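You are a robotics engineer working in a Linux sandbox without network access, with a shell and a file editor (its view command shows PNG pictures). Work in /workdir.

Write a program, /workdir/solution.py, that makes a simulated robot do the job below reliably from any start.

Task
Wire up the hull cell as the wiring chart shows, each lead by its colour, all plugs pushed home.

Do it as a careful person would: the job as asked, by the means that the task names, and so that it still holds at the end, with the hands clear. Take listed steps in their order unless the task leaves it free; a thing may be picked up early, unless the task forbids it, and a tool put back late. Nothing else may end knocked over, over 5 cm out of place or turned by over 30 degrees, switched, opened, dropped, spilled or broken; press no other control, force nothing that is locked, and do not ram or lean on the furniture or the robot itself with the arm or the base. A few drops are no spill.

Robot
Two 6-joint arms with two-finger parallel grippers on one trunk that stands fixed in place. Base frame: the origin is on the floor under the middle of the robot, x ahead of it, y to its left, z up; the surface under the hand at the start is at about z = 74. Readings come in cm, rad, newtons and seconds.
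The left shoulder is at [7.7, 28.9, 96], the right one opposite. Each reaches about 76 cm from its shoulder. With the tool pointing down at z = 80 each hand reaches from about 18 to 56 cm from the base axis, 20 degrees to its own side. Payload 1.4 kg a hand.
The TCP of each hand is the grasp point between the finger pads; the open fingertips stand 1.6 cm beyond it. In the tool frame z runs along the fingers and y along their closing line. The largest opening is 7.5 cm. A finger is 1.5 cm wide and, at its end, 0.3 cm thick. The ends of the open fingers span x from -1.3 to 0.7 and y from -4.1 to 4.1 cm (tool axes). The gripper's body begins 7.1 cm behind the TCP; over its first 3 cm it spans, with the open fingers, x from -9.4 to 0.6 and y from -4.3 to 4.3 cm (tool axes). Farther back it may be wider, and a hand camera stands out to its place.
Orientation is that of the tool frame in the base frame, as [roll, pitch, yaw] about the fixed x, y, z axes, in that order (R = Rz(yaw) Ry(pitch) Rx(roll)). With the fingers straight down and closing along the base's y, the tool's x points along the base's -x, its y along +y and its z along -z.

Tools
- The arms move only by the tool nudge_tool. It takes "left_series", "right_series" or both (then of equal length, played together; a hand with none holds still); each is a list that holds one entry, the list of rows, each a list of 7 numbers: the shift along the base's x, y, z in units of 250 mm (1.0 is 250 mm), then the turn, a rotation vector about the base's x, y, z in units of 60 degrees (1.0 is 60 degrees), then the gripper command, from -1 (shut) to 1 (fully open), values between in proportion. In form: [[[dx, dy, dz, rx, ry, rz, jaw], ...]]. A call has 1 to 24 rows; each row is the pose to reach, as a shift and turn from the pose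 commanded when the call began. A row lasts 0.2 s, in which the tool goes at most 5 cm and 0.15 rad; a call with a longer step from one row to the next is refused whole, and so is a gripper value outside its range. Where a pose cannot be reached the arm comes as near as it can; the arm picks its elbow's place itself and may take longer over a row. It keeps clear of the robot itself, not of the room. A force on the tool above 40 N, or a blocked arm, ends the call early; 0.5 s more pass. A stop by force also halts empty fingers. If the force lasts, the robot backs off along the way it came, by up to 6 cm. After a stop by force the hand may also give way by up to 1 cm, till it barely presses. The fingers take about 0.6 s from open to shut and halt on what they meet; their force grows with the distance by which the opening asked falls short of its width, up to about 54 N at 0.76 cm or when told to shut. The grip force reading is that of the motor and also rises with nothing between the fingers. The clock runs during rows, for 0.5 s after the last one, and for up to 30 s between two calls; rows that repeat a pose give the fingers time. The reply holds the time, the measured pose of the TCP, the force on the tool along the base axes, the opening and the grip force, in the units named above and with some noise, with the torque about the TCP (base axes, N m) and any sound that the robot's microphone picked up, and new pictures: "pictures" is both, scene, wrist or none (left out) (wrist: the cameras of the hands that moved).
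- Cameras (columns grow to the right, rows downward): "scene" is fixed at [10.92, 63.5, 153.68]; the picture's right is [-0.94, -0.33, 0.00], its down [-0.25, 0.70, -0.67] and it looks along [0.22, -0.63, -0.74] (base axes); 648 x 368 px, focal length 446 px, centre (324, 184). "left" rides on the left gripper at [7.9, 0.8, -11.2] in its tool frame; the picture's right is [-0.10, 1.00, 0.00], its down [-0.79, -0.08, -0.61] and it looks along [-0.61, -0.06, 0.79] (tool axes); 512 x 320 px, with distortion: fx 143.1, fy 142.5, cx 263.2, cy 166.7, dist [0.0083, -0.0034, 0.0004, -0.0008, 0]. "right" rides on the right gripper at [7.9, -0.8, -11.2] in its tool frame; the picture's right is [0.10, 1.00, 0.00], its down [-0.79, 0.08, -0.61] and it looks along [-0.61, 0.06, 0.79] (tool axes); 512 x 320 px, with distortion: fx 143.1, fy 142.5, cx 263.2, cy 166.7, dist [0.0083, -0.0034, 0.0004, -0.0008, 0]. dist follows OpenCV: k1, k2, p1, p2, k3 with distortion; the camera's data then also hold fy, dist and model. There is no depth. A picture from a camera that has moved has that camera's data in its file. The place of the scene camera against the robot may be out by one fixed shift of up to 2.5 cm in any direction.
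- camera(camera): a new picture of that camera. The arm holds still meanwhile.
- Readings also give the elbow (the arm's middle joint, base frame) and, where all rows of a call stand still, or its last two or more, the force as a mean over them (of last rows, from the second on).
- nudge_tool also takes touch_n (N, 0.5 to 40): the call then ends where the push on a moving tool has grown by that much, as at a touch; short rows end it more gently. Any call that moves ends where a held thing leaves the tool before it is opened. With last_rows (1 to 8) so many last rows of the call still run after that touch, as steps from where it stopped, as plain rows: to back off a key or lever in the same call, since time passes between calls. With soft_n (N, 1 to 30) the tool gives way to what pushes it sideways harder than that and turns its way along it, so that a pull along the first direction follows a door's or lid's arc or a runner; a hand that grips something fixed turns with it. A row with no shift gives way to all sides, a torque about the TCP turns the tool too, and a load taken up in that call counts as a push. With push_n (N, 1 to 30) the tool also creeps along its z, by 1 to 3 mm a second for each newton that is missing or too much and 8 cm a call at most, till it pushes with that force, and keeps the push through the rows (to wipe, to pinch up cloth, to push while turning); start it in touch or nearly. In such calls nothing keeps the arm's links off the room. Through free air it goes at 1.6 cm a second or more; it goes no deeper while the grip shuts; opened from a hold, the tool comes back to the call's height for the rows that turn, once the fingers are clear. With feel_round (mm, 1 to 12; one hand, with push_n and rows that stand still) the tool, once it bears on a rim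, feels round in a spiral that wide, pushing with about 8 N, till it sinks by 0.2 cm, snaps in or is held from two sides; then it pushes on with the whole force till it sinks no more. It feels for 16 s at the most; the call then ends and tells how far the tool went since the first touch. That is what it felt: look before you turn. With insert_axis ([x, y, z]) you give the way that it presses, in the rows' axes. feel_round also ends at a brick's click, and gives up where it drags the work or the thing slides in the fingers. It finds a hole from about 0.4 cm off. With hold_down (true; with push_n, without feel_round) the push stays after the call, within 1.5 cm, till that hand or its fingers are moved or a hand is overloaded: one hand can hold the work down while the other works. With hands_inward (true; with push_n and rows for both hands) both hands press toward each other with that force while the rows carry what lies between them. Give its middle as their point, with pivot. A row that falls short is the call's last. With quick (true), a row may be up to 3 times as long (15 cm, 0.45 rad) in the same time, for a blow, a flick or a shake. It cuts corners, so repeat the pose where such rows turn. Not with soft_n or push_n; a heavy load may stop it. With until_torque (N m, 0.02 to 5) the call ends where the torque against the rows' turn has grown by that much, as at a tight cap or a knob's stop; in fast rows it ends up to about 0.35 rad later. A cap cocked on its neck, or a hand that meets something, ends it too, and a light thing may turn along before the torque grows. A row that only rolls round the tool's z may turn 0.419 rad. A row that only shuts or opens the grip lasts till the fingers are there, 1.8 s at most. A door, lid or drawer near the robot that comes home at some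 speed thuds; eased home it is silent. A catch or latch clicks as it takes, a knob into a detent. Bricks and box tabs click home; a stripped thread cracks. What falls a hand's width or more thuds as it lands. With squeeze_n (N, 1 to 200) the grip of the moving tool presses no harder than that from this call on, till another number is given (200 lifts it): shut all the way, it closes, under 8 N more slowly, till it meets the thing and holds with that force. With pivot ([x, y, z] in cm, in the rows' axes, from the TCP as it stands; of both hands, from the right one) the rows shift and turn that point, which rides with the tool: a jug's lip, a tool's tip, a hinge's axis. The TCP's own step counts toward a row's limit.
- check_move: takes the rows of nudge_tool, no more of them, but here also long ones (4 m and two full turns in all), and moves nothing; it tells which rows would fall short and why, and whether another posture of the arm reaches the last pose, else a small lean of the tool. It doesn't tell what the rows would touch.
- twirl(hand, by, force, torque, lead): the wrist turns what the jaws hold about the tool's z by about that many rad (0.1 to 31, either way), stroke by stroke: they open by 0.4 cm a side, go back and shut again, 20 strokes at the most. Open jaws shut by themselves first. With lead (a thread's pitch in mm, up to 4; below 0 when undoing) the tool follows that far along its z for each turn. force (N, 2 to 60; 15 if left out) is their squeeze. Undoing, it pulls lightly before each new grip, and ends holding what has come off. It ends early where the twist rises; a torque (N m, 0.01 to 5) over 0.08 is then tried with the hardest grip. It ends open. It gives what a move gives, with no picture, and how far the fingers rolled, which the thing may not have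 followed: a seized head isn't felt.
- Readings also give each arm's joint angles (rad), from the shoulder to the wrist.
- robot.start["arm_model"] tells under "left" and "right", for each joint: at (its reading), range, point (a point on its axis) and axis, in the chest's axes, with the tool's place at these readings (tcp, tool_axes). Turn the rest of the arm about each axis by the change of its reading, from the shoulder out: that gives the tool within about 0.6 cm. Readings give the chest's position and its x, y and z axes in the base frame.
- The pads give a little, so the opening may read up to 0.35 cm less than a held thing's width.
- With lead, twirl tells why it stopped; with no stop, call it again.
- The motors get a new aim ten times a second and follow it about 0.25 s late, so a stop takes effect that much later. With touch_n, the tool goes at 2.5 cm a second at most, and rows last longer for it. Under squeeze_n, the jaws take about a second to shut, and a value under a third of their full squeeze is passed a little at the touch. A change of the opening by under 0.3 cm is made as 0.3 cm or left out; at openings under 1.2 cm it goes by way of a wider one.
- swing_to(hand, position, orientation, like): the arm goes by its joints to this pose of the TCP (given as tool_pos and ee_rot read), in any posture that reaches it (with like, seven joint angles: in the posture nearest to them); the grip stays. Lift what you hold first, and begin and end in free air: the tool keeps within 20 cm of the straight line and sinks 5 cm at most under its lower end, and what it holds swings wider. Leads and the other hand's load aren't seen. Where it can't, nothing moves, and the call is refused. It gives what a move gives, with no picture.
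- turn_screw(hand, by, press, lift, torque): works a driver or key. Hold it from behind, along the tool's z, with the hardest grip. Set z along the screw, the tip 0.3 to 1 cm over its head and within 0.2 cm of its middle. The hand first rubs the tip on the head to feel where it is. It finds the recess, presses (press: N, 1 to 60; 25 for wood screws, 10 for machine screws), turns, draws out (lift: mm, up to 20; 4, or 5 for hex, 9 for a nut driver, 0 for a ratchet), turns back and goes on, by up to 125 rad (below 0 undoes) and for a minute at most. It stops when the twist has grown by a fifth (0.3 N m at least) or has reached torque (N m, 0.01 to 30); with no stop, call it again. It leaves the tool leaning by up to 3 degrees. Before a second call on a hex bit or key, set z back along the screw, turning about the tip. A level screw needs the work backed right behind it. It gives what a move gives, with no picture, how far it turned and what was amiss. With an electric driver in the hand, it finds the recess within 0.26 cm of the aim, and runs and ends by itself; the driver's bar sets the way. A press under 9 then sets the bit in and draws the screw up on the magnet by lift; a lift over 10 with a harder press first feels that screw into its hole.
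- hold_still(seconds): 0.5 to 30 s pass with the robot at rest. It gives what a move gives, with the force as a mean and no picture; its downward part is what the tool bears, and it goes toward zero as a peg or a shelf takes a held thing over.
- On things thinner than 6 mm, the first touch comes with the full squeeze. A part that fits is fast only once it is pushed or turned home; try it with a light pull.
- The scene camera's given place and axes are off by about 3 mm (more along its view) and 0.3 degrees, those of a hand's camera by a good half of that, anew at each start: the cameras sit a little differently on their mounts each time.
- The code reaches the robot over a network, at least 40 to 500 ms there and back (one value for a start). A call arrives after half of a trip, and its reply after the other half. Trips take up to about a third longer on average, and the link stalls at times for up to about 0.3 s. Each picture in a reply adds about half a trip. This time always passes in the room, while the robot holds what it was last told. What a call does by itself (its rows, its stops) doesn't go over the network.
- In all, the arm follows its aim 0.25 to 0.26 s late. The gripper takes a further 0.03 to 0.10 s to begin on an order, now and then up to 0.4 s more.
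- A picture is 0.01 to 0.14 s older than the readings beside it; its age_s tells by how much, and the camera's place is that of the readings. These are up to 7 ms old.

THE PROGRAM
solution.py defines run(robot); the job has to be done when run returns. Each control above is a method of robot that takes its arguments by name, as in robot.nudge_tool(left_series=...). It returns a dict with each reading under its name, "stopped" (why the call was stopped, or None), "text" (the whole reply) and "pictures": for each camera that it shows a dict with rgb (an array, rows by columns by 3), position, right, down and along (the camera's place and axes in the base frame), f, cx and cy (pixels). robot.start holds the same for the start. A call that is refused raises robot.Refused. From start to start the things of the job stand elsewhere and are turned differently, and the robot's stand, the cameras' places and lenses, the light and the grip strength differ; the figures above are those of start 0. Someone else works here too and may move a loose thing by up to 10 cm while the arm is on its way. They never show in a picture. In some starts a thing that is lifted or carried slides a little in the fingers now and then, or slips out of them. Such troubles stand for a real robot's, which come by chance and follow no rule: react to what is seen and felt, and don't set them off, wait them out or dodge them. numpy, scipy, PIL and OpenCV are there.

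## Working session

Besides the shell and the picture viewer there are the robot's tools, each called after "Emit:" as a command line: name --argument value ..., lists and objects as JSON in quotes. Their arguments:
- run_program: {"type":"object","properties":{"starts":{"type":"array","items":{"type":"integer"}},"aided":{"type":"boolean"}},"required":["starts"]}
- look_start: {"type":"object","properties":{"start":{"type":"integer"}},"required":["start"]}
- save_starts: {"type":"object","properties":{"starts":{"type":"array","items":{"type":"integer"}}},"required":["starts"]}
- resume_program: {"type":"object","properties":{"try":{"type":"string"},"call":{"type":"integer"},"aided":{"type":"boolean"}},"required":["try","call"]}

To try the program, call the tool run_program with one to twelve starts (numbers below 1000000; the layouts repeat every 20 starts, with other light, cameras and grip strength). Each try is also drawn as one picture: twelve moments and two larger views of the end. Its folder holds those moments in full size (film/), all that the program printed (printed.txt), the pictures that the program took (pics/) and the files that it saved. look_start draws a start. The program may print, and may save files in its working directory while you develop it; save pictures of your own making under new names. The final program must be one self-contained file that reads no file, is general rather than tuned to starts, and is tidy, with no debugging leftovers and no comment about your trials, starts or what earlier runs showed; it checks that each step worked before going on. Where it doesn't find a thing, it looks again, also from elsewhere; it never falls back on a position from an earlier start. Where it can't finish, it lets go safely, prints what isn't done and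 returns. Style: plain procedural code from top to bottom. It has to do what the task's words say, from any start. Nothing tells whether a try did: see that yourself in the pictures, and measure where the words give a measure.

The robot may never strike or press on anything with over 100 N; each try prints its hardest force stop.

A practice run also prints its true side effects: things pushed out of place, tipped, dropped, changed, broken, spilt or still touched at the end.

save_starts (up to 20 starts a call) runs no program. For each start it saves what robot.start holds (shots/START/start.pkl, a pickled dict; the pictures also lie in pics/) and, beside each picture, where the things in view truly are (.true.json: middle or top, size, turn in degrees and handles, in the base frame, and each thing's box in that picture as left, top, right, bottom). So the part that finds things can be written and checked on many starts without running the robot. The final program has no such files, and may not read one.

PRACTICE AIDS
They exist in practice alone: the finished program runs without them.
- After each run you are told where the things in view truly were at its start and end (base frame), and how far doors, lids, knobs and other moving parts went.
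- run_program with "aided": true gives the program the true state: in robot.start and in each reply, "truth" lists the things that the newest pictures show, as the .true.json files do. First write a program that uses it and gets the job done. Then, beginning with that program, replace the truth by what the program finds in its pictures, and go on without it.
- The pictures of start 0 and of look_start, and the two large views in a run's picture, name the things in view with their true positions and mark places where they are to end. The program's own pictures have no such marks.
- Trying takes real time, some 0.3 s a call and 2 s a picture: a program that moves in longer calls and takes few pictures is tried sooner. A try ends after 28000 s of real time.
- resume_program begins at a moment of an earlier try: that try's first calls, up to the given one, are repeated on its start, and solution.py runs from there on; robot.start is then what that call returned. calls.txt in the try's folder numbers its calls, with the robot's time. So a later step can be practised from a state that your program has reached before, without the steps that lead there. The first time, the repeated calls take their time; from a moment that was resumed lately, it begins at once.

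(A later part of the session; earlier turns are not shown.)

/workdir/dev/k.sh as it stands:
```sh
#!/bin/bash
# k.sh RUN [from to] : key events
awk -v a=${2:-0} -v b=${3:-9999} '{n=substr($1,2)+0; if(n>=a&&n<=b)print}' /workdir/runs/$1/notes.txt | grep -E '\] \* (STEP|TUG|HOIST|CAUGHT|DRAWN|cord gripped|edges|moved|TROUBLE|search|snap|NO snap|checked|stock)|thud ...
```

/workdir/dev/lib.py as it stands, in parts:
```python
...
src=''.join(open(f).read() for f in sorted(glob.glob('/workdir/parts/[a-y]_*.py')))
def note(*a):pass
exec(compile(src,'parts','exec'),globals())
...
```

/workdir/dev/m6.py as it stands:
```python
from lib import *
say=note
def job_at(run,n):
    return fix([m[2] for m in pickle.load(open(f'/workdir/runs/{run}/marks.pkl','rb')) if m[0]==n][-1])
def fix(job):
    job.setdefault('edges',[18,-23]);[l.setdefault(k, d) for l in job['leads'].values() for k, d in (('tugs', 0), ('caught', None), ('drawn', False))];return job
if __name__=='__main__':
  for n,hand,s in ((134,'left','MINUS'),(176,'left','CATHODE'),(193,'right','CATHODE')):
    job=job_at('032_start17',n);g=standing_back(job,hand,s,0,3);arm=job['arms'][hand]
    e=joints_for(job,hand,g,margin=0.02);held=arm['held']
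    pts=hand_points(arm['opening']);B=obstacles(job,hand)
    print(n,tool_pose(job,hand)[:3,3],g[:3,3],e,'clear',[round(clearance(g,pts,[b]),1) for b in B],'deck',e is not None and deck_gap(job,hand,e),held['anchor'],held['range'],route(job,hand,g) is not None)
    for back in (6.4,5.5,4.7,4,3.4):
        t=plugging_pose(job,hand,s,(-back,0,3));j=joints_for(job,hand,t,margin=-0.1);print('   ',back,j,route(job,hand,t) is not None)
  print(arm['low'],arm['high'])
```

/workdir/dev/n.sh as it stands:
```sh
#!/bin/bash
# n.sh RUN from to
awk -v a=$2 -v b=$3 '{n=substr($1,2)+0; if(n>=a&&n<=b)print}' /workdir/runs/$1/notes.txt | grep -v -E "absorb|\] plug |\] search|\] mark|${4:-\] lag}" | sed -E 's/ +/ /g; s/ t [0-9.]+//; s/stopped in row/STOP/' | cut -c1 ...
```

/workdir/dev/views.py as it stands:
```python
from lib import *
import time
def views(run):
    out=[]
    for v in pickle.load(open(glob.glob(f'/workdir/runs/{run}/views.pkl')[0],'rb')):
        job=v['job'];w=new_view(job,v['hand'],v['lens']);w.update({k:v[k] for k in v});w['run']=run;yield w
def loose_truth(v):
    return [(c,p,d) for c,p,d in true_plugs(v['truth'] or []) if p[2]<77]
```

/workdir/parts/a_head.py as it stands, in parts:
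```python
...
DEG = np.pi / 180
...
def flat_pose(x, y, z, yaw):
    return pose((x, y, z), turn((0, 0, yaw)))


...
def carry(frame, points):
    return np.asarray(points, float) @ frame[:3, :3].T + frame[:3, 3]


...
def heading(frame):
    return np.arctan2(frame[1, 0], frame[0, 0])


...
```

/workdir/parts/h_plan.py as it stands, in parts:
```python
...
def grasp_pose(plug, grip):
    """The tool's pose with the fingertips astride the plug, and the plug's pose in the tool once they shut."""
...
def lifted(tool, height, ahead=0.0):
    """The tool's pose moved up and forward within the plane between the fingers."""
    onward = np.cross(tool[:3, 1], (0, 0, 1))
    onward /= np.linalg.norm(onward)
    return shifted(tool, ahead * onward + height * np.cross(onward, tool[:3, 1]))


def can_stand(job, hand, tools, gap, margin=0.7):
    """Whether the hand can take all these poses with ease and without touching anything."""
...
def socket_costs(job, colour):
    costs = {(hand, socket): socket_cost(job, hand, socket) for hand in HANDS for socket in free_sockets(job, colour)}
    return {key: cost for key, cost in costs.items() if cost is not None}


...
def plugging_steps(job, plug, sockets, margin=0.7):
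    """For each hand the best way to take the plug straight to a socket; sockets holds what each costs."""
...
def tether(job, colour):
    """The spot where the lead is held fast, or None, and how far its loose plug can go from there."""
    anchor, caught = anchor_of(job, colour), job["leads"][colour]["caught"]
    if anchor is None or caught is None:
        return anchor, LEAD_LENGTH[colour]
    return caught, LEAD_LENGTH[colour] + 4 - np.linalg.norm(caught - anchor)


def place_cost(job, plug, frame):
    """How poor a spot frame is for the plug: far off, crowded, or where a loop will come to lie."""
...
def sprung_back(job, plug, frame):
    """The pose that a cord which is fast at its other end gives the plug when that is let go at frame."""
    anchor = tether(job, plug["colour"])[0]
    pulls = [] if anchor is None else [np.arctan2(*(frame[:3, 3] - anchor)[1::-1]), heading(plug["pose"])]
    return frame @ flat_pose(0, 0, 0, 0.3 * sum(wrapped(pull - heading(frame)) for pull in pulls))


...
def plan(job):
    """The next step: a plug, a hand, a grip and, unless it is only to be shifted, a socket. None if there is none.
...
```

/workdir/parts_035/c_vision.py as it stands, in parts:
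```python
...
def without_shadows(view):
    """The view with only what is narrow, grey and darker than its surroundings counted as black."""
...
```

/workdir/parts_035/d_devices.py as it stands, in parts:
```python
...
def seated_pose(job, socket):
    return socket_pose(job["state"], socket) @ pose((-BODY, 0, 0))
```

```bash
cd /workdir/dev && sed -i 's/^def note(\*a):pass/def note(*a):pass\ndef say(*a):pass/' lib.py && python - <<'E'
from m6 import *
from views import views
V={v['n']:v for v in views('032_start3') if v['n']<80}
job=job_at('032_start3',76);job['leads']['black']['caught']=np.array([49,39.4,74.7])
for p in job['loose']: p['view']=without_shadows(V[p['view']])
st=plan(job);plug=st['plug'];print(tether(job,'black'),job['span'],[(p['colour'],p['pose'][:2,3].round().tolist()) for p in job['loose']], seated_pose(job,'MINUS')[:3,3])
so=socket_costs(job,'black');print(so)
for x in (33,36,39,42):
  for y in (40,43,46):
    for sw in (0,30,60):
        f=flat_pose(x,y,74.7,heading(plug['pose'])+sw*DEG);c=place_cost(job,plug,f);tool=grasp_pose(f,st['grip'])[0]
        s=plugging_steps(job,{'colour':'black','pose':sprung_back(job,plug,f)},so,2.5);s2=plugging_steps(job,{'colour':'black','pose':f},so,1.0)
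        print(x,y,sw,'%.1f'%c,'%.0f'%np.linalg.norm(carry(f,(-6,0,0))-(49,39.4,74.7)),int(can_stand(job,'left',[tool,lifted(tool,7)],3,1.5)),[round(t['grip_cost'],1) for t in s],[round(t['grip_cost'],1) for t in s2],end=' | ')
    print()
E
```

```text
(array([49. , 39.4, 74.7]), np.float64(21.130130160389488)) (np.float64(-16.894124152643432), 33) [('black', [51.0, 46.0]), ('red', [28.0, -17.0]), ('blue', [42.0, 30.0]), ('red', [30.0, 38.0]), ('blue', [41.0, -16.0]), ('yellow', [34.0, 24.0]), ('yellow', [32.0, -15.0])] [44.25 35.01 78.2 ]
{('left', 'MINUS'): 0.0}
33 40 0 inf 18 1 [0.2] [0.0] | 33 40 30 inf 15 1 [1.0] [0.2] | 33 40 60 7.8 12 1 [1.0] [] | 
33 43 0 inf 17 1 [0.0] [0.0] | 33 43 30 inf 14 1 [0.2] [0.0] | 33 43 60 4.9 11 1 [1.0] [2.5] | 
33 46 0 inf 17 1 [0.0] [0.0] | 33 46 30 inf 14 1 [0.0] [0.0] | 33 46 60 4.1 12 1 [0.2] [1.0] | 
36 40 0 inf 15 1 [0.2] [0.0] | 36 40 30 4.7 12 1 [1.0] [0.2] | 36 40 60 5.0 9 1 [] [] | 
36 43 0 inf 14 1 [0.0] [0.0] | 36 43 30 3.8 11 1 [0.2] [0.0] | 36 43 60 4.1 8 1 [1.0] [] | 
36 46 0 inf 14 1 [0.0] [0.0] | 36 46 30 3.1 11 1 [0.2] [0.0] | 36 46 60 3.3 9 1 [1.0] [2.5] | 
39 40 0 inf 12 1 [1.7] [0.0] | 39 40 30 3.7 9 1 [] [0.2] | 39 40 60 4.0 6 0 [] [] | 
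39 43 0 2.6 11 1 [1.7] [0.0] | 39 43 30 2.8 8 1 [2.5] [1.0] | 39 43 60 3.1 5 1 [] [] | 
39 46 0 2.0 11 1 [1.0] [0.0] | 39 46 30 2.2 8 1 [2.5] [1.0] | 39 46 60 2.4 6 1 [] [] | 
42 40 0 2.9 10 0 [] [1.5] | 42 40 30 3.2 7 1 [] [] | 42 40 60 3.5 4 0 [] [] | 
42 43 0 2.1 8 1 [] [1.0] | 42 43 30 2.3 5 1 [] [] | 42 43 60 2.5 2 1 [] [] | 
42 46 0 1.3 8 1 [] [0.2] | 42 46 30 1.4 5 1 [] [] | 42 46 60 1.6 4 1 [] [] | 
```

Emit:
run_program --starts '[20,22,37,21,29,23,25,30,31,33,35,36]' --aided true

```text
start 20: the program ran to its end; ended at 899 s after 367 calls; force stops 0; side effects: none; picture: runs/042_start20/film.png
truly, at the start (base frame, cm): red lead middle [19.5, -0.8, 74.3]; red plug middle [18.5, 26.9, 74.7], turned 66.0 degrees; red plug middle [20.2, -28.5, 74.7], turned 100.0 degrees; yellow lead middle [23.6, 3.4, 74.3]; yellow plug middle [23.0, 23.1, 74.7], turned 125.0 degrees; yellow plug middle [24.3, -16.3, 74.7], turned 101.0 degrees; black lead middle [43.1, 14.0, 74.3]; black plug middle [46.4, 37.5, 74.7], turned 7.0 degrees; black plug middle [39.7, -9.4, 74.7], turned 56.0 degrees; blue lead middle [35.3, 2.8, 74.3]; blue plug middle [34.0, 26.4, 74.7], turned 97.0 degrees; blue plug middle [36.7, -20.9, 74.7], turned 95.0 degrees; ammeter middle [49.6, -18.5, 80.4], turned -106.0 degrees; hull cell middle [53.6, 1.4, 81.1], turned -91.0 degrees; rectifier middle [54.1, 21.0, 79.1], turned -87.0 degrees; green specimen middle [33.5, 46.0, 75.2], turned 58.0 degrees
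truly, at the end (base frame, cm): red lead middle [31.5, -1.7, 75.8]; red plug middle [45.1, 14.9, 78.2], turned 60.0 degrees; red plug middle [42.2, -19.5, 78.2], turned 76.0 degrees; yellow lead middle [34.9, -6.3, 76.2]; yellow plug middle [46.3, -4.0, 78.2], turned -23.0 degrees; yellow plug middle [43.9, -13.7, 78.2], turned 96.0 degrees; black lead middle [33.6, 14.7, 75.9]; black plug middle [44.5, 25.9, 78.2], turned 7.0 degrees; black plug middle [46.4, 7.0, 78.2], turned 113.0 degrees; blue lead middle [33.5, 11.1, 76.0]; blue plug middle [44.8, 20.4, 78.2], turned -30.0 degrees; blue plug middle [46.3, 1.5, 78.2], turned 98.0 degrees; green specimen middle [33.5, 46.0, 75.2], turned 58.0 degrees; black specimen middle [33.5, 52.0, 75.2], turned -90.0 degrees; green specimen middle [40.5, 46.0, 75.2], turned -53.0 degrees; red specimen middle [40.5, 52.0, 75.2], turned 95.0 degrees
[367] plugged 8 steps 9 cpu 29 []

start 22: the program ran to its end; ended at 1315 s after 530 calls; force stops 1, the hardest at 40 N; side effects: hc red lead a on the floor; hc red lead b on the floor; picture: runs/042_start22/film.png
truly, at the start (base frame, cm): red lead middle [21.0, 4.7, 74.3]; red plug middle [23.7, 32.3, 74.7], turned 58.0 degrees; red plug middle [18.1, -22.8, 74.7], turned 92.0 degrees; yellow lead middle [24.9, -0.2, 74.3]; yellow plug middle [27.5, 19.3, 74.7], turned 115.0 degrees; yellow plug middle [22.4, -19.7, 74.7], turned 92.0 degrees; black lead middle [31.0, 7.5, 74.3]; black plug middle [28.7, 31.1, 74.7], turned 77.0 degrees; black plug middle [33.2, -16.1, 74.7], turned 89.0 degrees; blue lead middle [33.9, -8.7, 74.3]; blue plug middle [33.4, 15.0, 74.7], turned 95.0 degrees; blue plug middle [34.5, -32.4, 74.7], turned 94.0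 degrees; ammeter middle [50.1, -23.2, 80.4], turned -102.0 degrees; hull cell middle [52.8, -4.9, 81.1], turned -97.0 degrees; rectifier middle [49.7, 18.3, 79.1], turned -72.0 degrees; green specimen middle [33.5, 41.0, 75.2], turned 58.0 degrees
truly, at the end (base frame, cm): red lead middle [27.5, -38.9, 0.6]; red plug middle [1.5, -39.4, 0.7], turned 108.0 degrees; yellow lead middle [29.3, -11.6, 75.7]; yellow plug middle [44.9, -9.4, 78.2], turned 64.0 degrees; black lead middle [31.2, 8.0, 76.1]; black plug middle [39.2, 20.7, 78.2], turned 6.0 degrees; black plug middle [46.3, 1.5, 78.2], turned -107.0 degrees; blue lead middle [31.4, 4.3, 75.8]; blue plug middle [40.9, 15.4, 78.2], turned 28.0 degrees; green specimen middle [33.5, 41.0, 75.2], turned 58.0 degrees; black specimen middle [33.5, 47.0, 75.2], turned -90.0 degrees; thread guard middle [25.0, 56.5, 75.0], turned 180.0 degrees; green specimen middle [40.5, 41.0, 75.2], turned -53.0 degrees; red specimen middle [40.5, 47.0, 75.2], turned 95.0 degrees; black specimen middle [47.5, 41.0, 75.2], turned 21.0 degrees; red specimen middle [47.5, 47.0, 75.2], turned -16.0 degrees
[530] Traceback (most recent call last):
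  File "solution.py", line 2064, in run
    for hand in HANDS: park(job, hand)
                       ~~~~^^^^^^^^^^^
  File "solution.py", line 1021, in park
    travel(job, hand, hand_pose((27, 44 * SIDE[hand], 101), -20 * DEG * SIDE[hand]))
    ~~~~~~^^^^^^^^^^^^^^^^^^^^^^^^^^^^^^^^^^^^^^^^^^^^^^^^^^^^^^^^^^^^^^^^^^^^^^^^^^
  File "solution.py", line 957, in travel
    raise Trouble("the hand didn't get there")
<run_path>.Trouble: the hand didn't get there

[530] plugged 5 steps 7 cpu 74 ['stopped in row 3 (right hand', "the hand didn't get there", "the hand didn't get there", "the cord isn't where it was", "the hand didn't get there", "the hand didn't get there"]

start 37: the program ran to its end; ended at 957 s after 385 calls; force stops 1, the hardest at 45 N; side effects: none; picture: runs/042_start37/film.png
truly, at the start (base frame, cm): red lead middle [21.5, 8.4, 74.3]; red plug middle [25.0, 35.9, 74.7], turned 56.0 degrees; red plug middle [17.8, -19.0, 74.7], turned 90.0 degrees; yellow lead middle [24.1, -2.0, 74.3]; yellow plug middle [25.8, 17.6, 74.7], turned 118.0 degrees; yellow plug middle [22.6, -21.7, 74.7], turned 95.0 degrees; black lead middle [30.8, 14.1, 74.3]; black plug middle [29.2, 37.7, 74.7], turned 75.0 degrees; black plug middle [32.3, -9.6, 74.7], turned 87.0 degrees; blue lead middle [35.6, -0.1, 74.3]; blue plug middle [36.5, 23.6, 74.7], turned 92.0 degrees; blue plug middle [34.8, -23.7, 74.7], turned 90.0 degrees; rectifier middle [49.1, 21.9, 79.1], turned -74.0 degrees; hull cell middle [50.5, 1.0, 81.1], turned -90.0 degrees; ammeter middle [53.3, -16.6, 80.4], turned -82.0 degrees; green specimen middle [33.5, 46.0, 75.2], turned 58.0 degrees
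truly, at the end (base frame, cm): red lead middle [32.5, -5.3, 76.0]; red plug middle [41.7, 14.1, 78.2], turned -42.0 degrees; red plug middle [47.0, -20.5, 78.2], turned -82.0 degrees; yellow lead middle [34.4, -10.0, 76.1]; yellow plug middle [43.2, -4.5, 78.2], turned -81.0 degrees; yellow plug middle [46.2, -14.6, 78.2], turned 173.0 degrees; black lead middle [29.3, 12.3, 76.1]; black plug middle [38.7, 24.6, 78.2], turned 91.0 degrees; black plug middle [43.2, 6.5, 78.2], turned 124.0 degrees; blue lead middle [29.7, 8.9, 75.9]; blue plug middle [40.2, 19.3, 78.2], turned -38.0 degrees; blue plug middle [43.2, 1.0, 78.2], turned 102.0 degrees; green specimen middle [33.5, 46.0, 75.2], turned 58.0 degrees; black specimen middle [33.5, 52.0, 75.2], turned -90.0 degrees; green specimen middle [40.5, 46.0, 75.2], turned -53.0 degrees; red specimen middle [40.5, 52.0, 75.2], turned 95.0 degrees
[385] plugged 8 steps 11 cpu 30 ['stopped in row 3 (right hand']

start 21: the program ran to its end; ended at 836 s after 375 calls; force stops 0; side effects: none; picture: runs/042_start21/film.png
truly, at the start (base frame, cm): red lead middle [36.9, 5.2, 74.4]; red plug middle [39.9, 32.6, 74.7], turned 93.0 degrees; red plug middle [31.5, -21.9, 74.7], turned 44.0 degrees; yellow lead middle [35.9, -3.8, 74.3]; yellow plug middle [33.2, 15.7, 74.7], turned 152.0 degrees; yellow plug middle [36.3, -23.4, 74.7], turned 79.0 degrees; black lead middle [38.9, -0.6, 74.4]; black plug middle [34.7, 22.5, 74.7], turned 102.0 degrees; black plug middle [40.5, -24.3, 74.7], turned 93.0 degrees; blue lead middle [45.7, 1.5, 74.3]; blue plug middle [46.0, 25.2, 74.7], turned 94.0 degrees; blue plug middle [45.6, -22.2, 74.7], turned 92.0 degrees; rectifier middle [61.2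, 17.7, 79.1], turned -84.0 degrees; ammeter middle [59.3, -23.9, 80.4], turned -111.0 degrees; green specimen middle [43.5, 41.0, 75.2], turned 58.0 degrees; hull cell middle [61.0, -3.6, 81.1], turned -88.0 degrees
truly, at the end (base frame, cm): red lead middle [41.2, -3.4, 75.8]; red plug middle [52.5, 11.3, 78.2], turned -57.0 degrees; red plug middle [51.9, -24.3, 78.2], turned -111.0 degrees; yellow lead middle [43.5, -12.4, 76.3]; yellow plug middle [53.9, -9.3, 78.2], turned -36.0 degrees; yellow plug middle [54.0, -18.7, 78.2], turned -114.0 degrees; black lead middle [42.1, 7.9, 76.2]; black plug middle [51.4, 22.2, 78.2], turned 75.0 degrees; black plug middle [53.5, 1.7, 78.2], turned 115.0 degrees; blue lead middle [41.7, 3.8, 76.0]; blue plug middle [51.9, 16.7, 78.2], turned -72.0 degrees; blue plug middle [53.7, -3.9, 78.2], turned 103.0 degrees; thread guard middle [35.0, 56.5, 75.0], turned 180.0 degrees; green specimen middle [43.5, 41.0, 75.2], turned 58.0 degrees; black specimen middle [43.5, 47.0, 75.2], turned -90.0 degrees; green specimen middle [50.5, 41.0, 75.2], turned -53.0 degrees
[375] plugged 8 steps 12 cpu 30 []

start 29: the program ran to its end; ended at 742 s after 343 calls; force stops 0; side effects: none; picture: runs/042_start29/film.png
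truly, at the start (base frame, cm): red lead middle [30.7, 1.0, 74.3]; red plug middle [33.7, 28.5, 74.7], turned 58.0 degrees; red plug middle [27.5, -26.5, 74.7], turned 91.0 degrees; yellow lead middle [35.2, -16.4, 74.3]; yellow plug middle [33.7, 3.2, 74.7], turned 128.0 degrees; yellow plug middle [37.0, -36.1, 74.7], turned 104.0 degrees; black lead middle [42.2, -5.2, 74.3]; black plug middle [41.4, 18.5, 74.7], turned 73.0 degrees; black plug middle [42.8, -28.9, 74.7], turned 85.0 degrees; blue lead middle [48.6, -10.0, 74.3]; blue plug middle [48.5, 13.7, 74.7], turned 94.0 degrees; blue plug middle [48.9, -33.7, 74.7], turned 93.0 degrees; hull cell middle [61.3, -8.7, 81.1], turned -89.0 degrees; rectifier middle [60.6, 12.5, 79.1], turned -89.0 degrees; ammeter middle [62.9, -28.5, 80.4], turned -105.0 degrees; green specimen middle [43.5, 36.0, 75.2], turned 58.0 degrees
truly, at the end (base frame, cm): red lead middle [41.9, -11.6, 75.9]; red plug middle [51.4, 6.7, 78.2], turned 31.0 degrees; red plug middle [55.5, -29.6, 78.2], turned 117.0 degrees; yellow lead middle [45.1, -18.3, 76.2]; yellow plug middle [57.1, -23.9, 78.2], turned -140.0 degrees; black lead middle [41.4, 4.8, 76.0]; black plug middle [51.1, 17.7, 78.2], turned 40.0 degrees; blue lead middle [41.0, 2.1, 76.0]; blue plug middle [51.3, 12.2, 78.2], turned 64.0 degrees; thread guard middle [35.0, 51.5, 75.0], turned 180.0 degrees; black specimen middle [43.5, 42.0, 75.2], turned -90.0 degrees; green specimen middle [43.5, 36.0, 75.2], turned 58.0 degrees; red specimen middle [50.5, 42.0, 75.2], turned 95.0 degrees; green specimen middle [50.5, 36.0, 75.2], turned -53.0 degrees; loading plate middle [50.5, 57.0, 75.3], turned -90.0 degrees; red specimen middle [57.5, 42.0, 75.2], turned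 -16.0 degrees
[343] plugged 8 steps 9 cpu 24 []

start 23: the program ran to its end; ended at 1576 s after 593 calls; force stops 1, the hardest at 40 N; side effects: none; picture: runs/042_start23/film.png
truly, at the start (base frame, cm): red lead middle [28.5, 11.0, 74.3]; red plug middle [29.1, 38.6, 74.7], turned 62.0 degrees; red plug middle [27.6, -16.7, 74.7], turned 96.0 degrees; yellow lead middle [32.6, 5.1, 74.3]; yellow plug middle [33.3, 24.8, 74.7], turned 121.0 degrees; yellow plug middle [32.1, -14.6, 74.7], turned 98.0 degrees; black lead middle [47.0, 23.0, 74.3]; black plug middle [50.0, 46.5, 74.8], turned 82.0 degrees; black plug middle [43.9, -0.5, 74.7], turned 82.0 degrees; blue lead middle [41.1, 7.7, 74.3]; blue plug middle [41.6, 31.4, 74.7], turned 93.0 degrees; blue plug middle [40.7, -16.0, 74.7], turned 93.0 degrees; rectifier middle [53.9, 31.0, 79.2], turned -83.0 degrees; hull cell middle [53.8, 11.0, 81.1], turned -89.0 degrees; ammeter middle [55.2, -7.6, 80.4], turned -97.0 degrees; green specimen middle [38.5, 56.0, 75.2], turned 58.0 degrees
truly, at the end (base frame, cm): red lead middle [29.8, 8.7, 75.7]; red plug middle [43.5, 19.9, 74.7], turned -131.0 degrees; red plug middle [25.6, -16.6, 74.7], turned 174.0 degrees; yellow lead middle [38.5, 3.7, 76.3]; yellow plug middle [46.8, 5.5, 78.2], turned -160.0 degrees; yellow plug middle [49.1, -3.5, 78.2], turned 88.0 degrees; black lead middle [42.1, 30.0, 75.7]; black plug middle [42.6, 33.3, 78.3], turned -92.0 degrees; black plug middle [46.7, 16.5, 78.2], turned 90.0 degrees; blue lead middle [33.9, 16.5, 76.7]; blue plug middle [44.0, 28.0, 78.3], turned -64.0 degrees; blue plug middle [46.8, 11.0, 78.2], turned 161.0 degrees; hull cell middle [54.1, 11.1, 81.1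], turned -89.0 degrees; ammeter middle [55.4, -7.5, 80.4], turned -99.0 degrees; rectifier middle [53.0, 30.2, 79.2], turned -77.0 degrees; wiring chart middle [74.2, 23.2, 91.8], turned -91.0 degrees
[593] time is up
[593] plugged 6 steps 14 cpu 55 ['stopped in row 7 (right hand', "the plug isn't where it was", "the fingers didn't shut on t", 'the plug has slipped out', "the plug won't go in"]

start 25: the program ran to its end; ended at 1316 s after 512 calls; force stops 0; side effects: none; picture: runs/042_start25/film.png
truly, at the start (base frame, cm): red lead middle [31.4, 10.6, 74.4]; red plug middle [38.3, 37.0, 74.7], turned 66.0 degrees; red plug middle [26.6, -16.0, 74.7], turned 116.0 degrees; yellow lead middle [29.8, 5.0, 74.4]; yellow plug middle [32.3, 23.9, 74.7], turned 46.0 degrees; yellow plug middle [32.9, -14.3, 74.7], turned 76.0 degrees; black lead middle [32.2, 10.0, 74.3]; black plug middle [28.6, 33.4, 74.7], turned 95.0 degrees; black plug middle [36.4, -13.3, 74.7], turned 77.0 degrees; blue lead middle [39.5, -1.8, 74.3]; blue plug middle [42.6, 21.7, 74.7], turned 86.0 degrees; blue plug middle [36.6, -25.3, 74.7], turned 87.0 degrees; ammeter middle [55.0, -17.0, 80.4], turned -90.0 degrees; rectifier middle [55.5, 23.7, 79.1], turned -73.0 degrees; hull cell middle [57.1, 0.9, 81.1], turned -99.0 degrees; green specimen middle [38.5, 46.0, 75.2], turned 58.0 degrees
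truly, at the end (base frame, cm): red lead middle [38.8, 0.0, 76.0]; red plug middle [48.2, 15.6, 78.2], turned 116.0 degrees; red plug middle [48.2, -20.0, 78.2], turned 90.0 degrees; yellow lead middle [40.0, -5.6, 76.4]; yellow plug middle [49.3, -3.7, 78.2], turned 82.0 degrees; yellow plug middle [48.2, -14.0, 78.2], turned -138.0 degrees; black lead middle [39.1, 10.7, 76.1]; black plug middle [44.9, 26.1, 78.2], turned -36.0 degrees; black plug middle [50.9, 7.2, 78.2], turned 59.0 degrees; blue lead middle [36.9, 8.4, 75.7]; blue plug middle [46.6, 20.9, 78.2], turned -27.0 degrees; blue plug middle [50.1, 1.7, 78.2], turned 89.0 degrees; green specimen middle [38.5, 46.0, 75.2], turned 58.0 degrees; black specimen middle [38.5, 52.0, 75.2], turned -90.0 degrees; thread guard middle [30.0, 61.5, 75.0], turned 180.0 degrees; green specimen middle [45.5, 46.0, 75.2], turned -53.0 degrees
[512] plugged 8 steps 15 cpu 39 ["the hand didn't get there"]

start 30: the program ran to its end; ended at 896 s after 376 calls; force stops 0; side effects: none; picture: runs/042_start30/film.png
truly, at the start (base frame, cm): red lead middle [33.7, 8.1, 74.3]; red plug middle [34.7, 35.8, 74.7], turned 37.0 degrees; red plug middle [32.7, -19.5, 74.7], turned 94.0 degrees; yellow lead middle [35.3, 0.1, 74.4]; yellow plug middle [31.5, 19.4, 74.7], turned -115.0 degrees; yellow plug middle [37.0, -19.5, 74.7], turned 43.0 degrees; black lead middle [49.6, 10.4, 74.3]; black plug middle [44.9, 33.6, 74.7], turned 81.0 degrees; black plug middle [54.1, -12.9, 74.7], turned 90.0 degrees; blue lead middle [44.8, -1.1, 74.3]; blue plug middle [45.5, 22.6, 74.7], turned 92.0 degrees; blue plug middle [44.3, -24.7, 74.7], turned 92.0 degrees; hull cell middle [57.6, 1.9,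 81.1], turned -80.0 degrees; ammeter middle [63.5, -16.0, 80.4], turned -92.0 degrees; rectifier middle [61.5, 22.9, 79.1], turned -84.0 degrees; green specimen middle [43.5, 46.0, 75.2], turned 58.0 degrees
truly, at the end (base frame, cm): red lead middle [42.7, -2.0, 76.5]; red plug middle [52.8, 16.4, 78.2], turned 39.0 degrees; red plug middle [56.6, -18.7, 78.2], turned -116.0 degrees; yellow lead middle [43.9, -10.2, 76.2]; yellow plug middle [51.6, -4.8, 78.2], turned 94.0 degrees; yellow plug middle [56.8, -12.7, 78.2], turned -117.0 degrees; black lead middle [39.2, 14.9, 75.8]; black plug middle [51.6, 27.3, 78.2], turned -40.0 degrees; black plug middle [49.6, 6.0, 78.2], turned 115.0 degrees; blue lead middle [39.9, 10.3, 75.9]; blue plug middle [52.2, 21.8, 78.2], turned 80.0 degrees; blue plug middle [50.6, 0.6, 78.2], turned 104.0 degrees; green specimen middle [43.5, 46.0, 75.2], turned 58.0 degrees; black specimen middle [43.5, 52.0, 75.2], turned -90.0 degrees; thread guard middle [35.0, 61.5, 75.0], turned 180.0 degrees; green specimen middle [50.5, 46.0, 75.2], turned -53.0 degrees
[376] plugged 8 steps 10 cpu 28 []

start 31: the program ran to its end; ended at 816 s after 370 calls; force stops 0; side effects: none; picture: runs/042_start31/film.png
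truly, at the start (base frame, cm): red lead middle [27.7, 5.7, 74.3]; red plug middle [27.5, 33.4, 74.7], turned 64.0 degrees; red plug middle [27.7, -22.0, 74.7], turned 98.0 degrees; yellow lead middle [30.1, 8.2, 74.3]; yellow plug middle [31.2, 27.8, 74.7], turned 120.0 degrees; yellow plug middle [29.1, -11.5, 74.7], turned 97.0 degrees; black lead middle [35.6, 6.7, 74.3]; black plug middle [35.5, 30.4, 74.7], turned 71.0 degrees; black plug middle [35.5, -17.0, 74.7], turned 83.0 degrees; blue lead middle [43.5, 12.5, 74.3]; blue plug middle [46.2, 36.0, 74.7], turned 88.0 degrees; blue plug middle [41.0, -11.1, 74.7], turned 86.0 degrees; rectifier middle [56.6, 22.0, 79.1], turned -86.0 degrees; ammeter middle [54.5, -16.9, 80.4], turned -93.0 degrees; hull cell middle [56.0, 1.3, 81.1], turned -85.0 degrees; green specimen middle [38.5, 46.0, 75.2], turned 58.0 degrees
truly, at the end (base frame, cm): red lead middle [35.8, -2.0, 75.9]; red plug middle [47.7, 15.8, 78.2], turned 67.0 degrees; red plug middle [47.5, -19.5, 78.2], turned -97.0 degrees; yellow lead middle [38.1, -8.2, 76.2]; yellow plug middle [49.2, -4.8, 78.2], turned -46.0 degrees; yellow plug middle [47.8, -13.5, 78.2], turned 94.0 degrees; black lead middle [35.8, 14.9, 75.9]; black plug middle [46.9, 26.7, 78.2], turned -35.0 degrees; black plug middle [48.2, 6.2, 78.2], turned 177.0 degrees; blue lead middle [36.3, 10.7, 76.0]; blue plug middle [47.3, 21.3, 78.2], turned -41.0 degrees; blue plug middle [48.7, 0.7, 78.2], turned 104.0 degrees; green specimen middle [38.5, 46.0, 75.2], turned 58.0 degrees; black specimen middle [38.5, 52.0, 75.2], turned -90.0 degrees; thread guard middle [30.0, 61.5, 75.0], turned 180.0 degrees; green specimen middle [45.5, 46.0, 75.2], turned -53.0 degrees
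[370] plugged 8 steps 10 cpu 31 []

start 33: the program ran to its end; ended at 884 s after 400 calls; force stops 0; side effects: none; picture: runs/042_start33/film.png
truly, at the start (base frame, cm): red lead middle [28.1, 3.1, 74.3]; red plug middle [29.2, 30.8, 74.7], turned 62.0 degrees; red plug middle [26.9, -24.6, 74.7], turned 95.0 degrees; yellow lead middle [32.3, -6.8, 74.3]; yellow plug middle [33.6, 12.9, 74.7], turned 119.0 degrees; yellow plug middle [31.2, -26.5, 74.7], turned 96.0 degrees; black lead middle [39.3, 11.8, 74.3]; black plug middle [39.7, 35.4, 74.7], turned 70.0 degrees; black plug middle [38.8, -12.0, 74.7], turned 82.0 degrees; blue lead middle [42.3, 1.8, 74.3]; blue plug middle [43.1, 25.5, 74.7], turned 92.0 degrees; blue plug middle [41.7, -21.9, 74.7], turned 91.0 degrees; rectifier middle [56.0, 22.1, 79.1], turned -86.0 degrees; ammeter middle [52.1, -18.9, 80.4], turned -123.0 degrees; hull cell middle [54.9, 0.7, 81.1], turned -91.0 degrees; green specimen middle [38.5, 46.0, 75.2], turned 58.0 degrees
truly, at the end (base frame, cm): red lead middle [33.6, 0.6, 75.8]; red plug middle [47.0, 16.0, 78.2], turned 13.0 degrees; red plug middle [44.8, -17.7, 78.2], turned 100.0 degrees; yellow lead middle [37.6, -6.5, 76.2]; yellow plug middle [47.5, -4.7, 78.2], turned -17.0 degrees; yellow plug middle [48.0, -12.7, 78.2], turned 66.0 degrees; black lead middle [35.4, 15.1, 76.0]; black plug middle [46.3, 27.0, 78.2], turned 21.0 degrees; black plug middle [47.7, 6.3, 78.2], turned 111.0 degrees; blue lead middle [35.5, 11.7, 76.0]; blue plug middle [46.7, 21.5, 78.2], turned 25.0 degrees; blue plug middle [47.6, 0.8, 78.2], turned 109.0 degrees; green specimen middle [38.5, 46.0, 75.2], turned 58.0 degrees; black specimen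 middle [38.5, 52.0, 75.2], turned -90.0 degrees; thread guard middle [30.0, 61.5, 75.0], turned 180.0 degrees; green specimen middle [45.5, 46.0, 75.2], turned -53.0 degrees
[400] plugged 8 steps 9 cpu 27 []

start 35: the program ran to its end; ended at 826 s after 368 calls; force stops 0; side effects: none; picture: runs/042_start35/film.png
truly, at the start (base frame, cm): red lead middle [27.5, -1.0, 74.3]; red plug middle [27.6, 26.7, 74.7], turned 64.0 degrees; red plug middle [27.2, -28.7, 74.7], turned 97.0 degrees; yellow lead middle [29.9, -16.5, 74.3]; yellow plug middle [31.5, 3.2, 74.7], turned 118.0 degrees; yellow plug middle [28.4, -36.1, 74.7], turned 95.0 degrees; black lead middle [36.1, 0.7, 74.3]; black plug middle [36.9, 24.3, 74.7], turned 69.0 degrees; black plug middle [35.2, -23.0, 74.7], turned 81.0 degrees; blue lead middle [46.0, -6.3, 74.3]; blue plug middle [44.0, 17.3, 74.7], turned 99.0 degrees; blue plug middle [48.1, -29.9, 74.7], turned 97.0 degrees; ammeter middle [59.8, -26.4, 80.4], turned -93.0 degrees; rectifier middle [55.7, 11.7, 79.1], turned -88.0 degrees; hull cell middle [56.8, -8.6, 81.1], turned -92.0 degrees; green specimen middle [38.5, 36.0, 75.2], turned 58.0 degrees
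truly, at the end (base frame, cm): red lead middle [38.2, -13.0, 75.7]; red plug middle [46.6, 5.8, 78.2], turned 79.0 degrees; red plug middle [52.9, -29.1, 78.2], turned 154.0 degrees; yellow lead middle [45.0, -24.3, 77.4]; yellow plug middle [49.4, -14.1, 78.2], turned 86.0 degrees; yellow plug middle [53.2, -23.1, 78.2], turned 90.0 degrees; black lead middle [36.1, 5.4, 76.1]; black plug middle [46.1, 16.8, 78.2], turned 3.0 degrees; black plug middle [49.6, -3.0, 78.2], turned 104.0 degrees; blue lead middle [36.1, 1.3, 75.8]; blue plug middle [46.3, 11.3, 78.2], turned 86.0 degrees; blue plug middle [49.5, -8.5, 78.2], turned -118.0 degrees; thread guard middle [30.0, 51.5, 75.0], turned 180.0 degrees; black specimen middle [38.5, 42.0, 75.2], turned -90.0 degrees; green specimen middle [38.5, 36.0, 75.2], turned 58.0 degrees; red specimen middle [45.5, 42.0, 75.2], turned 95.0 degrees
[368] plugged 8 steps 10 cpu 29 []

start 36: the program ran to its end; ended at 688 s after 325 calls; force stops 0; side effects: none; picture: runs/042_start36/film.png
truly, at the start (base frame, cm): red lead middle [30.1, 9.4, 74.3]; red plug middle [32.9, 36.9, 74.7], turned 68.0 degrees; red plug middle [26.6, -18.1, 74.7], turned 89.0 degrees; yellow lead middle [31.7, 9.8, 74.3]; yellow plug middle [28.2, 29.2, 74.7], turned 134.0 degrees; yellow plug middle [35.4, -9.5, 74.7], turned 111.0 degrees; black lead middle [37.2, 1.3, 74.3]; black plug middle [33.5, 24.7, 74.7], turned 80.0 degrees; black plug middle [40.7, -22.2, 74.7], turned 92.0 degrees; blue lead middle [46.2, 17.4, 74.3]; blue plug middle [46.8, 41.1, 74.7], turned 93.0 degrees; blue plug middle [45.7, -6.3, 74.7], turned 91.0 degrees; rectifier middle [59.2, 28.1, 79.1], turned -78.0 degrees; hull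 cell middle [59.0, 5.1, 81.1], turned -97.0 degrees; ammeter middle [56.7, -13.3, 80.4], turned -105.0 degrees; green specimen middle [43.5, 51.0, 75.2], turned 58.0 degrees
truly, at the end (base frame, cm): red lead middle [38.3, 4.5, 75.8]; red plug middle [51.1, 20.9, 78.2], turned 14.0 degrees; red plug middle [49.4, -14.4, 78.2], turned 95.0 degrees; yellow lead middle [40.5, -2.4, 76.3]; yellow plug middle [51.1, 0.5, 78.2], turned 77.0 degrees; yellow plug middle [50.9, -8.6, 78.2], turned -140.0 degrees; black lead middle [39.0, 19.5, 76.1]; black plug middle [49.0, 31.7, 78.2], turned 63.0 degrees; black plug middle [52.4, 11.4, 78.2], turned 155.0 degrees; blue lead middle [39.0, 16.0, 75.9]; blue plug middle [50.1, 26.3, 78.2], turned -47.0 degrees; blue plug middle [51.8, 6.0, 78.2], turned 95.0 degrees; green specimen middle [43.5, 51.0, 75.2], turned 58.0 degrees; black specimen middle [43.5, 57.0, 75.2], turned -90.0 degrees; thread guard middle [35.0, 66.5, 75.0], turned -180.0 degrees; green specimen middle [50.5, 51.0, 75.2], turned -53.0 degrees
[325] plugged 8 steps 9 cpu 24 []
```

```bash
cd /workdir/dev; ./k.sh 042_start22 180 420 | head -40; echo; ./k.sh 042_start37 200 400; grep -h "stopped in row" ../runs/042_start{22,37,23}/notes.txt | cut -c1-220
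```

```text
[180] STEP yellow [23.69 24.81] 73 right ANODE [25, 46, 0] clutter 0.44 cost 3.19 share 1.03 r 18
[186] STEP yellow [23.44 25.55] 75 right ANODE [12, 46, 0] clutter 1.00 cost 5.23 share 0.96 r 19
[194] r 3 [24.52, 27.24, 80.61] F [0.9, 1.6, 2.7] gap 0.14 53.00 stopped in row 3 (right hand): the force on the tool pa
[194] TROUBLE stopped in row 3 (right hand): the force on the tool passed its limit at 40 N (the readings are from after
[195] search ['yellow'] True
[198] look_from the hand didn't get there
[199] r 24 [26.26, 0.41, 85.36] F [-3.6, -4.4, -0.2] gap 7.46 0.10 thud, thud
[200] look_from the hand didn't get there
[203] look_from the hand didn't get there
[205] STEP yellow [26.65 26.19] 76 left ANODE [0, 46, 15] clutter 0.05 cost 1.73 share 0.92 r 22
[207] STEP yellow [26.42 26.24] 78 left ANODE [-12, 46, 0] cost 0.23 share 0.96 r 21
[230] snap True
[233] search ['yellow', 'red'] True
[236] search ['yellow', 'red'] True
[238] search ['yellow', 'red'] True
[241] search ['yellow', 'red'] True
[244] look_from the hand didn't get there
[246] look_from the hand didn't get there
[248] look_from the hand didn't get there
[249] look_from the hand didn't get there
[249] search ['yellow', 'red'] True
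[251] look_from the hand didn't get there
[253] look_from the hand didn't get there
[255] look_from the hand didn't get there
[257] look_from the hand didn't get there
[257] search ['yellow', 'red'] True
[260] look_from the hand didn't get there
[262] look_from the hand didn't get there
[264] look_from the hand didn't get there
[266] look_from the hand didn't get there
[268] look_from the hand didn't get there
[270] look_from the hand didn't get there
[272] look_from the hand didn't get there
[274] look_from the hand didn't get there
[274] TUG yellow [ 11.12 -23.34 74.7 ] 16 ('left', array([ 21.25, -10.75]), np.float64(5.761049633993828))
[276] TROUBLE the hand didn't get there
[276] search ['yellow', 'red'] True
[277] look_from the hand didn't get there
[279] look_from the hand didn't get there
[281] look_from the hand didn't get there

[206] TROUBLE stopped in row 3 (right hand): the force on the tool passed its limit at 45 N (the readings are from after
[216] STEP yellow [27.07 28.61] 75 left ANODE [0, 46, 0] clutter 0.02 cost 0.10 share 0.89 r 19
[220] STEP yellow [27.06 28.61] 75 left ANODE [-12, 46, 0] clutter 0.58 cost 3.11 share 0.94 r 20
[233] moved hull cell 0.70 [ 0. 0.01 -0. ]
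[251] snap True
[254] search ['yellow'] True
[257] STEP yellow [ 19.69 -13.74] -73 right shift [20, -30, 0] high clutter 0.10 cost 6.96 share 0.96 r 22
[261] STEP yellow [ 19.74 -13.57] -73 right shift [20, -30, 0] high clutter 0.10 cost 5.95 share 0.98 r 22
[276] STEP yellow [ 23.81 -19.58] -64 left OUT [-25, 46, 0] cost 2.75 share 0.98 r 24
[281] STEP yellow [ 23.81 -19.73] -64 left OUT [-25, 46, 0] cost 2.75 share 0.97 r 20
[309] snap True
[312] STEP red [24.36 35.33] 82 left PLUS [0, 46, 0] HOIST cost 3.20 share 0.88 r 24
[315] STEP red [24.4 35.29] 81 left PLUS [0, 46, 0] clutter 0.75 HOIST cost 3.74 share 0.93 r 20
[323] HOIST [ 30. -25. 74.] [ 31.2 -27.75 131. ]
[341] snap True
[344] search ['red'] True
[347] STEP red [ 26.93 -29.75] -86 right IN [12, 46, 0] cost 0.23 share 0.95 r 22
[349] STEP red [ 26.94 -29.97] -87 right IN [12, 46, 0] cost 0.23 share 0.97 r 20
[372] snap True
[384] checked set() []
[194]     r 3 t 445.70 [24.52, 27.24, 80.61] F [0.9, 1.6, 2.7] gap 0.14 53.00 stopped in row 3 (right hand): the force on the tool passed its limit at 40 N (the readings are from after the stop); the commanded pose is no
[194] * TROUBLE stopped in row 3 (right hand): the force on the tool passed its limit at 40 N (the readings are from after the stop); the commanded pose is now the measured one
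[530] * plugged 5 steps 7 cpu 74 ['stopped in row 3 (right hand', "the hand didn't get there", "the hand didn't get there", "the cord isn't where it was", "the hand didn't get there", "the hand didn't get there"]
[206]     r 3 t 489.60 [35.66, -1.44, 79.72] F [-0.9, 1.2, -0.3] gap 1.30 52.00 stopped in row 3 (right hand): the force on the tool passed its limit at 45 N (the readings are from after the stop); the commanded pose is 
[206] * TROUBLE stopped in row 3 (right hand): the force on the tool passed its limit at 45 N (the readings are from after the stop); the commanded pose is now the measured one
[385] * plugged 8 steps 11 cpu 30 ['stopped in row 3 (right hand']
[61]     r 10 t 159.50 [41.62, -0.74, 84.36] F [-2.5, 0.8, -0.2] gap 1.30 57.30 stopped in row 7 (right hand): the force on the tool passed its limit at 40 N (the readings are from after the stop); the commanded pose is 
[61] * TROUBLE stopped in row 7 (right hand): the force on the tool passed its limit at 40 N (the readings are from after the stop); the commanded pose is now the measured one
[593] * plugged 6 steps 14 cpu 55 ['stopped in row 7 (right hand', "the plug isn't where it was", "the fingers didn't shut on t", 'the plug has slipped out', "the plug won't go in"]
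```

```bash
cd /workdir/dev && ./n.sh 042_start22 186 203 "\] close" 150; echo; ./n.sh 042_start37 197 209 "\] close" 150; echo; ./n.sh 042_start23 55 63 "\] close" 150; ./k.sh 042_start37 180 205; ./k.sh 042_start23 40 62
```

```text
[186] * STEP yellow [23.44 25.55] 75 right ANODE skew/tilt/lean [12, 46, 0] clutter 1.00 cost 5.23 share 0.96 r 19
[187] r 12 [23.73, 25.18, 81.64] F [1.3, 5.5, -2.1] gap 3.44 0.00 
[187] lag right [ -5.2 -19.6 4.28 -3.32 1.89 7.74]
[188] r 3 [23.42, 25.45, 79.46] F [-0.5, 0.8, 2.5] gap 3.44 0.10 
[188] lag right [-4.04 19.55 4.42 -5.79 -7.86 8.06]
[190] r 15 [23.3, 25.41, 78.78] F [-0.8, -1.3, -0.6] gap 3.44 0.00 
[190] settle right [-0.06 0.25 0.41] [-0.58 -3.2 -2.44 0.94 -0.91 -0.14]
[191] r 15 [23.4, 25.54, 79.11] F [-0.1, -0.3, 0.0] gap 3.44 0.00 
[191] settle right [-0.09 0.06 0.08] [-0.07 -4. -2.5 0.5 0.56 1.64]
[192] r 19 [23.39, 25.8, 77.55] F [-0.6, -1.8, 2.5] gap 3.44 0.00 
[193] r 3 [23.45, 25.79, 77.57] F [0.0, 0.2, 1.3] gap 1.55 7.20 
[193] * gently 1.55 7.20
[194] r 3 [24.52, 27.24, 80.61] F [0.9, 1.6, 2.7] gap 0.14 53.00 STOP 3 (right hand): the force on the tool passed its limit at 40 N (the readings are
[194] * TROUBLE STOP 3 (right hand): the force on the tool passed its limit at 40 N (the readings are from after the stop); the commanded pose is now 
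[195] r 4 [23.53, 25.45, 82.45] F [0.2, -0.5, -3.1] gap 0.14 53.00 
[195] lag right [ -2.55 -40.21 -41.35 -17.7 -1.69 -0.68]
[195] * search ['yellow'] True
[196] r 3 [22.93, 23.83, 82.61] F [1.6, 2.9, -3.4] gap 0.13 53.00 
[196] lag right [ -3.99 -41.71 -39.89 -4.67 1.76 -2.98]
[197] r 24 [25.54, -22.28, 91.3] F [1.0, 2.4, -2.1] gap 0.11 52.90 
[198] r 13 [26.7, -45.79, 97.7] F [-3.7, 2.0, -3.4] gap 0.10 52.60 
[198] lag right [ 34.76 -39.72 -92.11 70.57 -31.59 21.36]
[198] look_from the hand didn't get there
[199] r 24 [26.26, 0.41, 85.36] F [-3.6, -4.4, -0.2] gap 7.46 0.10 thud, thud
[200] r 14 [26.64, 16.07, 82.56] F [-3.8, -6.5, 0.5] gap 7.46 0.10 
[200] lag right [ 23.08 132.02 -369.72 285.6 67.72 15.86]
[200] look_from the hand didn't get there
[201] r 7 [25.66, 14.52, 81.69] F [-0.1, 2.3, -2.2] gap 7.46 0.10 
[201] lag right [ 17.74 52.55 -271.43 241.9 59.37 3.5 ]
[202] r 24 [26.36, -28.78, 91.94] F [0.4, 0.7, -3.4] gap 7.46 0.00 
[203] r 10 [26.74, -45.88, 97.71] F [-2.7, 3.8, -2.6] gap 7.46 0.10 
[203] lag right [ 38.26 -37.47 -93.14 75.97 -30.13 19.06]
[203] look_from the hand didn't get there

[197] * moved hull cell 0.70 [-0.04 -0.01 -0.03]
[197] * held [0.35 0.27 0.36 0.36 0.19] [ 0.05 0.03 -0.37] [-0.01 16.28 0.24]
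[197] * sighted 0 -0.50 3 [0.55 0.58 2.23]
[198] r 20 [34.63, 3.01, 85.96] F [-2.1, -4.4, 0.6] gap 1.30 52.00 
[198] lag right [ 5.63 4.88 -3.41 -10.57 11.36 9.11]
[199] r 2 [34.7, 3.13, 86.15] F [2.0, 4.2, -2.1] gap 1.30 51.60 
[199] lag right [ 2.68 -20.4 9.35 -4.65 9.63 6.03]
[200] * held [0.6 0.62 0.31 0.24 0.43] [-0.01 -0.04 0.12] [0.43 8.25 0.64]
[200] * sighted 7 7 2 [0.52 0.58 1.28]
[201] r 9 [33.81, -11.18, 86.16] F [0.4, 3.8, -1.3] gap 1.30 52.20 
[201] lag right [ -6.64 3.85 14.89 -36.39 -9.36 -10.8 ]
[202] r 2 [33.77, -11.44, 85.86] F [0.2, 0.6, 2.2] gap 1.30 51.90 
[202] lag right [ -1.38 16.33 7.88 -15.54 12.74 -0.48]
[203] * held [0.66 0.49 0.51 0.22 0.19] [-0.04 0.04 -0.03] [-0.15 0.1 0.36]
[203] * sighted -7 7 2 [0.51 0.58 0.89]
[204] r 6 [33.76, -4.04, 81.82] F [-0.4, -3.0, 2.9] gap 1.30 52.00 
[204] lag right [ 6.61 14.08 2.46 -7.85 11.89 2.04]
[205] r 4 [35.89, -1.99, 79.66] F [-17.9, -7.4, 31.3] gap 1.30 52.00 
[205] lag right [-50.24 91.32 -13.52 -81.42 61.89 45.5 ]
[206] r 3 [35.66, -1.44, 79.72] F [-0.9, 1.2, -0.3] gap 1.30 52.00 STOP 3 (right hand): the force on the tool passed its limit at 45 N (the readings a
[206] * TROUBLE STOP 3 (right hand): the force on the tool passed its limit at 45 N (the readings are from after the stop); the commanded pose is now 
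[207] r 3 [35.52, -1.7, 82.07] F [2.6, 1.6, -6.7] gap 1.30 51.80 
[207] lag right [ -4.53 -21.73 6.47 -0.55 -8.55 -12.13]
[208] r 24 [34.65, 10.91, 87.57] F [-2.1, -6.7, 2.0] gap 1.30 52.20 
[209] r 24 [29.58, 23.31, 87.77] F [-4.2, -12.1, -0.6] gap 1.30 51.90 

[56] r 15 [43.93, -1.33, 77.08] F [0.9, 0.7, -3.0] gap 3.03 0.00 
[56] settle right [0. 0.11 0.14] [-0.95 -1.29 -1.19 1.52 -0.02 0.44]
[57] r 19 [44.23, -1.34, 75.54] F [-3.6, -1.8, 2.2] gap 3.03 0.60 
[58] r 3 [44.21, -1.32, 75.54] F [-2.8, -1.5, 2.3] gap 1.38 8.70 
[58] * gently 1.38 8.70
[59] r 3 [44.22, -1.33, 75.54] F [-2.9, -0.7, 1.3] gap 1.30 57.70 
[59] * gripped [-0.18 -0. -0.31] 1.30 57.70
[60] r 4 [44.46, -0.98, 80.42] F [2.3, 1.8, -3.0] gap 1.30 57.50 
[60] lag right [ -1.95 -22.65 3.97 19.4 5.29 2.34]
[61] r 10 [41.62, -0.74, 84.36] F [-2.5, 0.8, -0.2] gap 1.30 57.30 STOP 7 (right hand): the force on the tool passed its limit at 40 N (the readings a
[61] * TROUBLE STOP 7 (right hand): the force on the tool passed its limit at 40 N (the readings are from after the stop); the commanded pose is now t
[62] r 4 [44.12, -2.48, 79.8] F [-4.3, -0.8, 2.6] gap 1.30 57.20 
[62] lag right [ 4.23 3.43 -2.31 -20.78 -8.8 4.62]
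[63] r 3 [43.99, -1.89, 76.92] F [0.4, -1.3, 1.8] gap 1.30 57.30 
[63] lag right [ 14.9 5.62 14.63 -40.79 -18.97 -4.14]
[182] STEP yellow [26.9 28.99] 76 right ANODE [0, 46, 0] clutter 0.62 cost 3.10 share 0.86 r 17
[197] moved hull cell 0.70 [-0.04 -0.01 -0.03]
[47] CAUGHT black [49.57 38.86 74.74] -3.42
[47] stock ['black', 'blue', 'yellow', 'red'] 5 [('black', [50.0, 46.0]), ('red', [29.0, 38.0]), ('black', [45.0, -1.0])
[47] STEP black [44.6 -0.79] -97 right shift [0, 40, 0] back clutter 0.01 cost 4.54 share 0.93 r 32
[52] STEP black [44.38 -0.58] -98 right shift [0, 40, 0] back clutter 0.03 cost 3.63 share 0.92 r 20
[61] TROUBLE stopped in row 7 (right hand): the force on the tool passed its limit at 40 N (the readings are from after 
```

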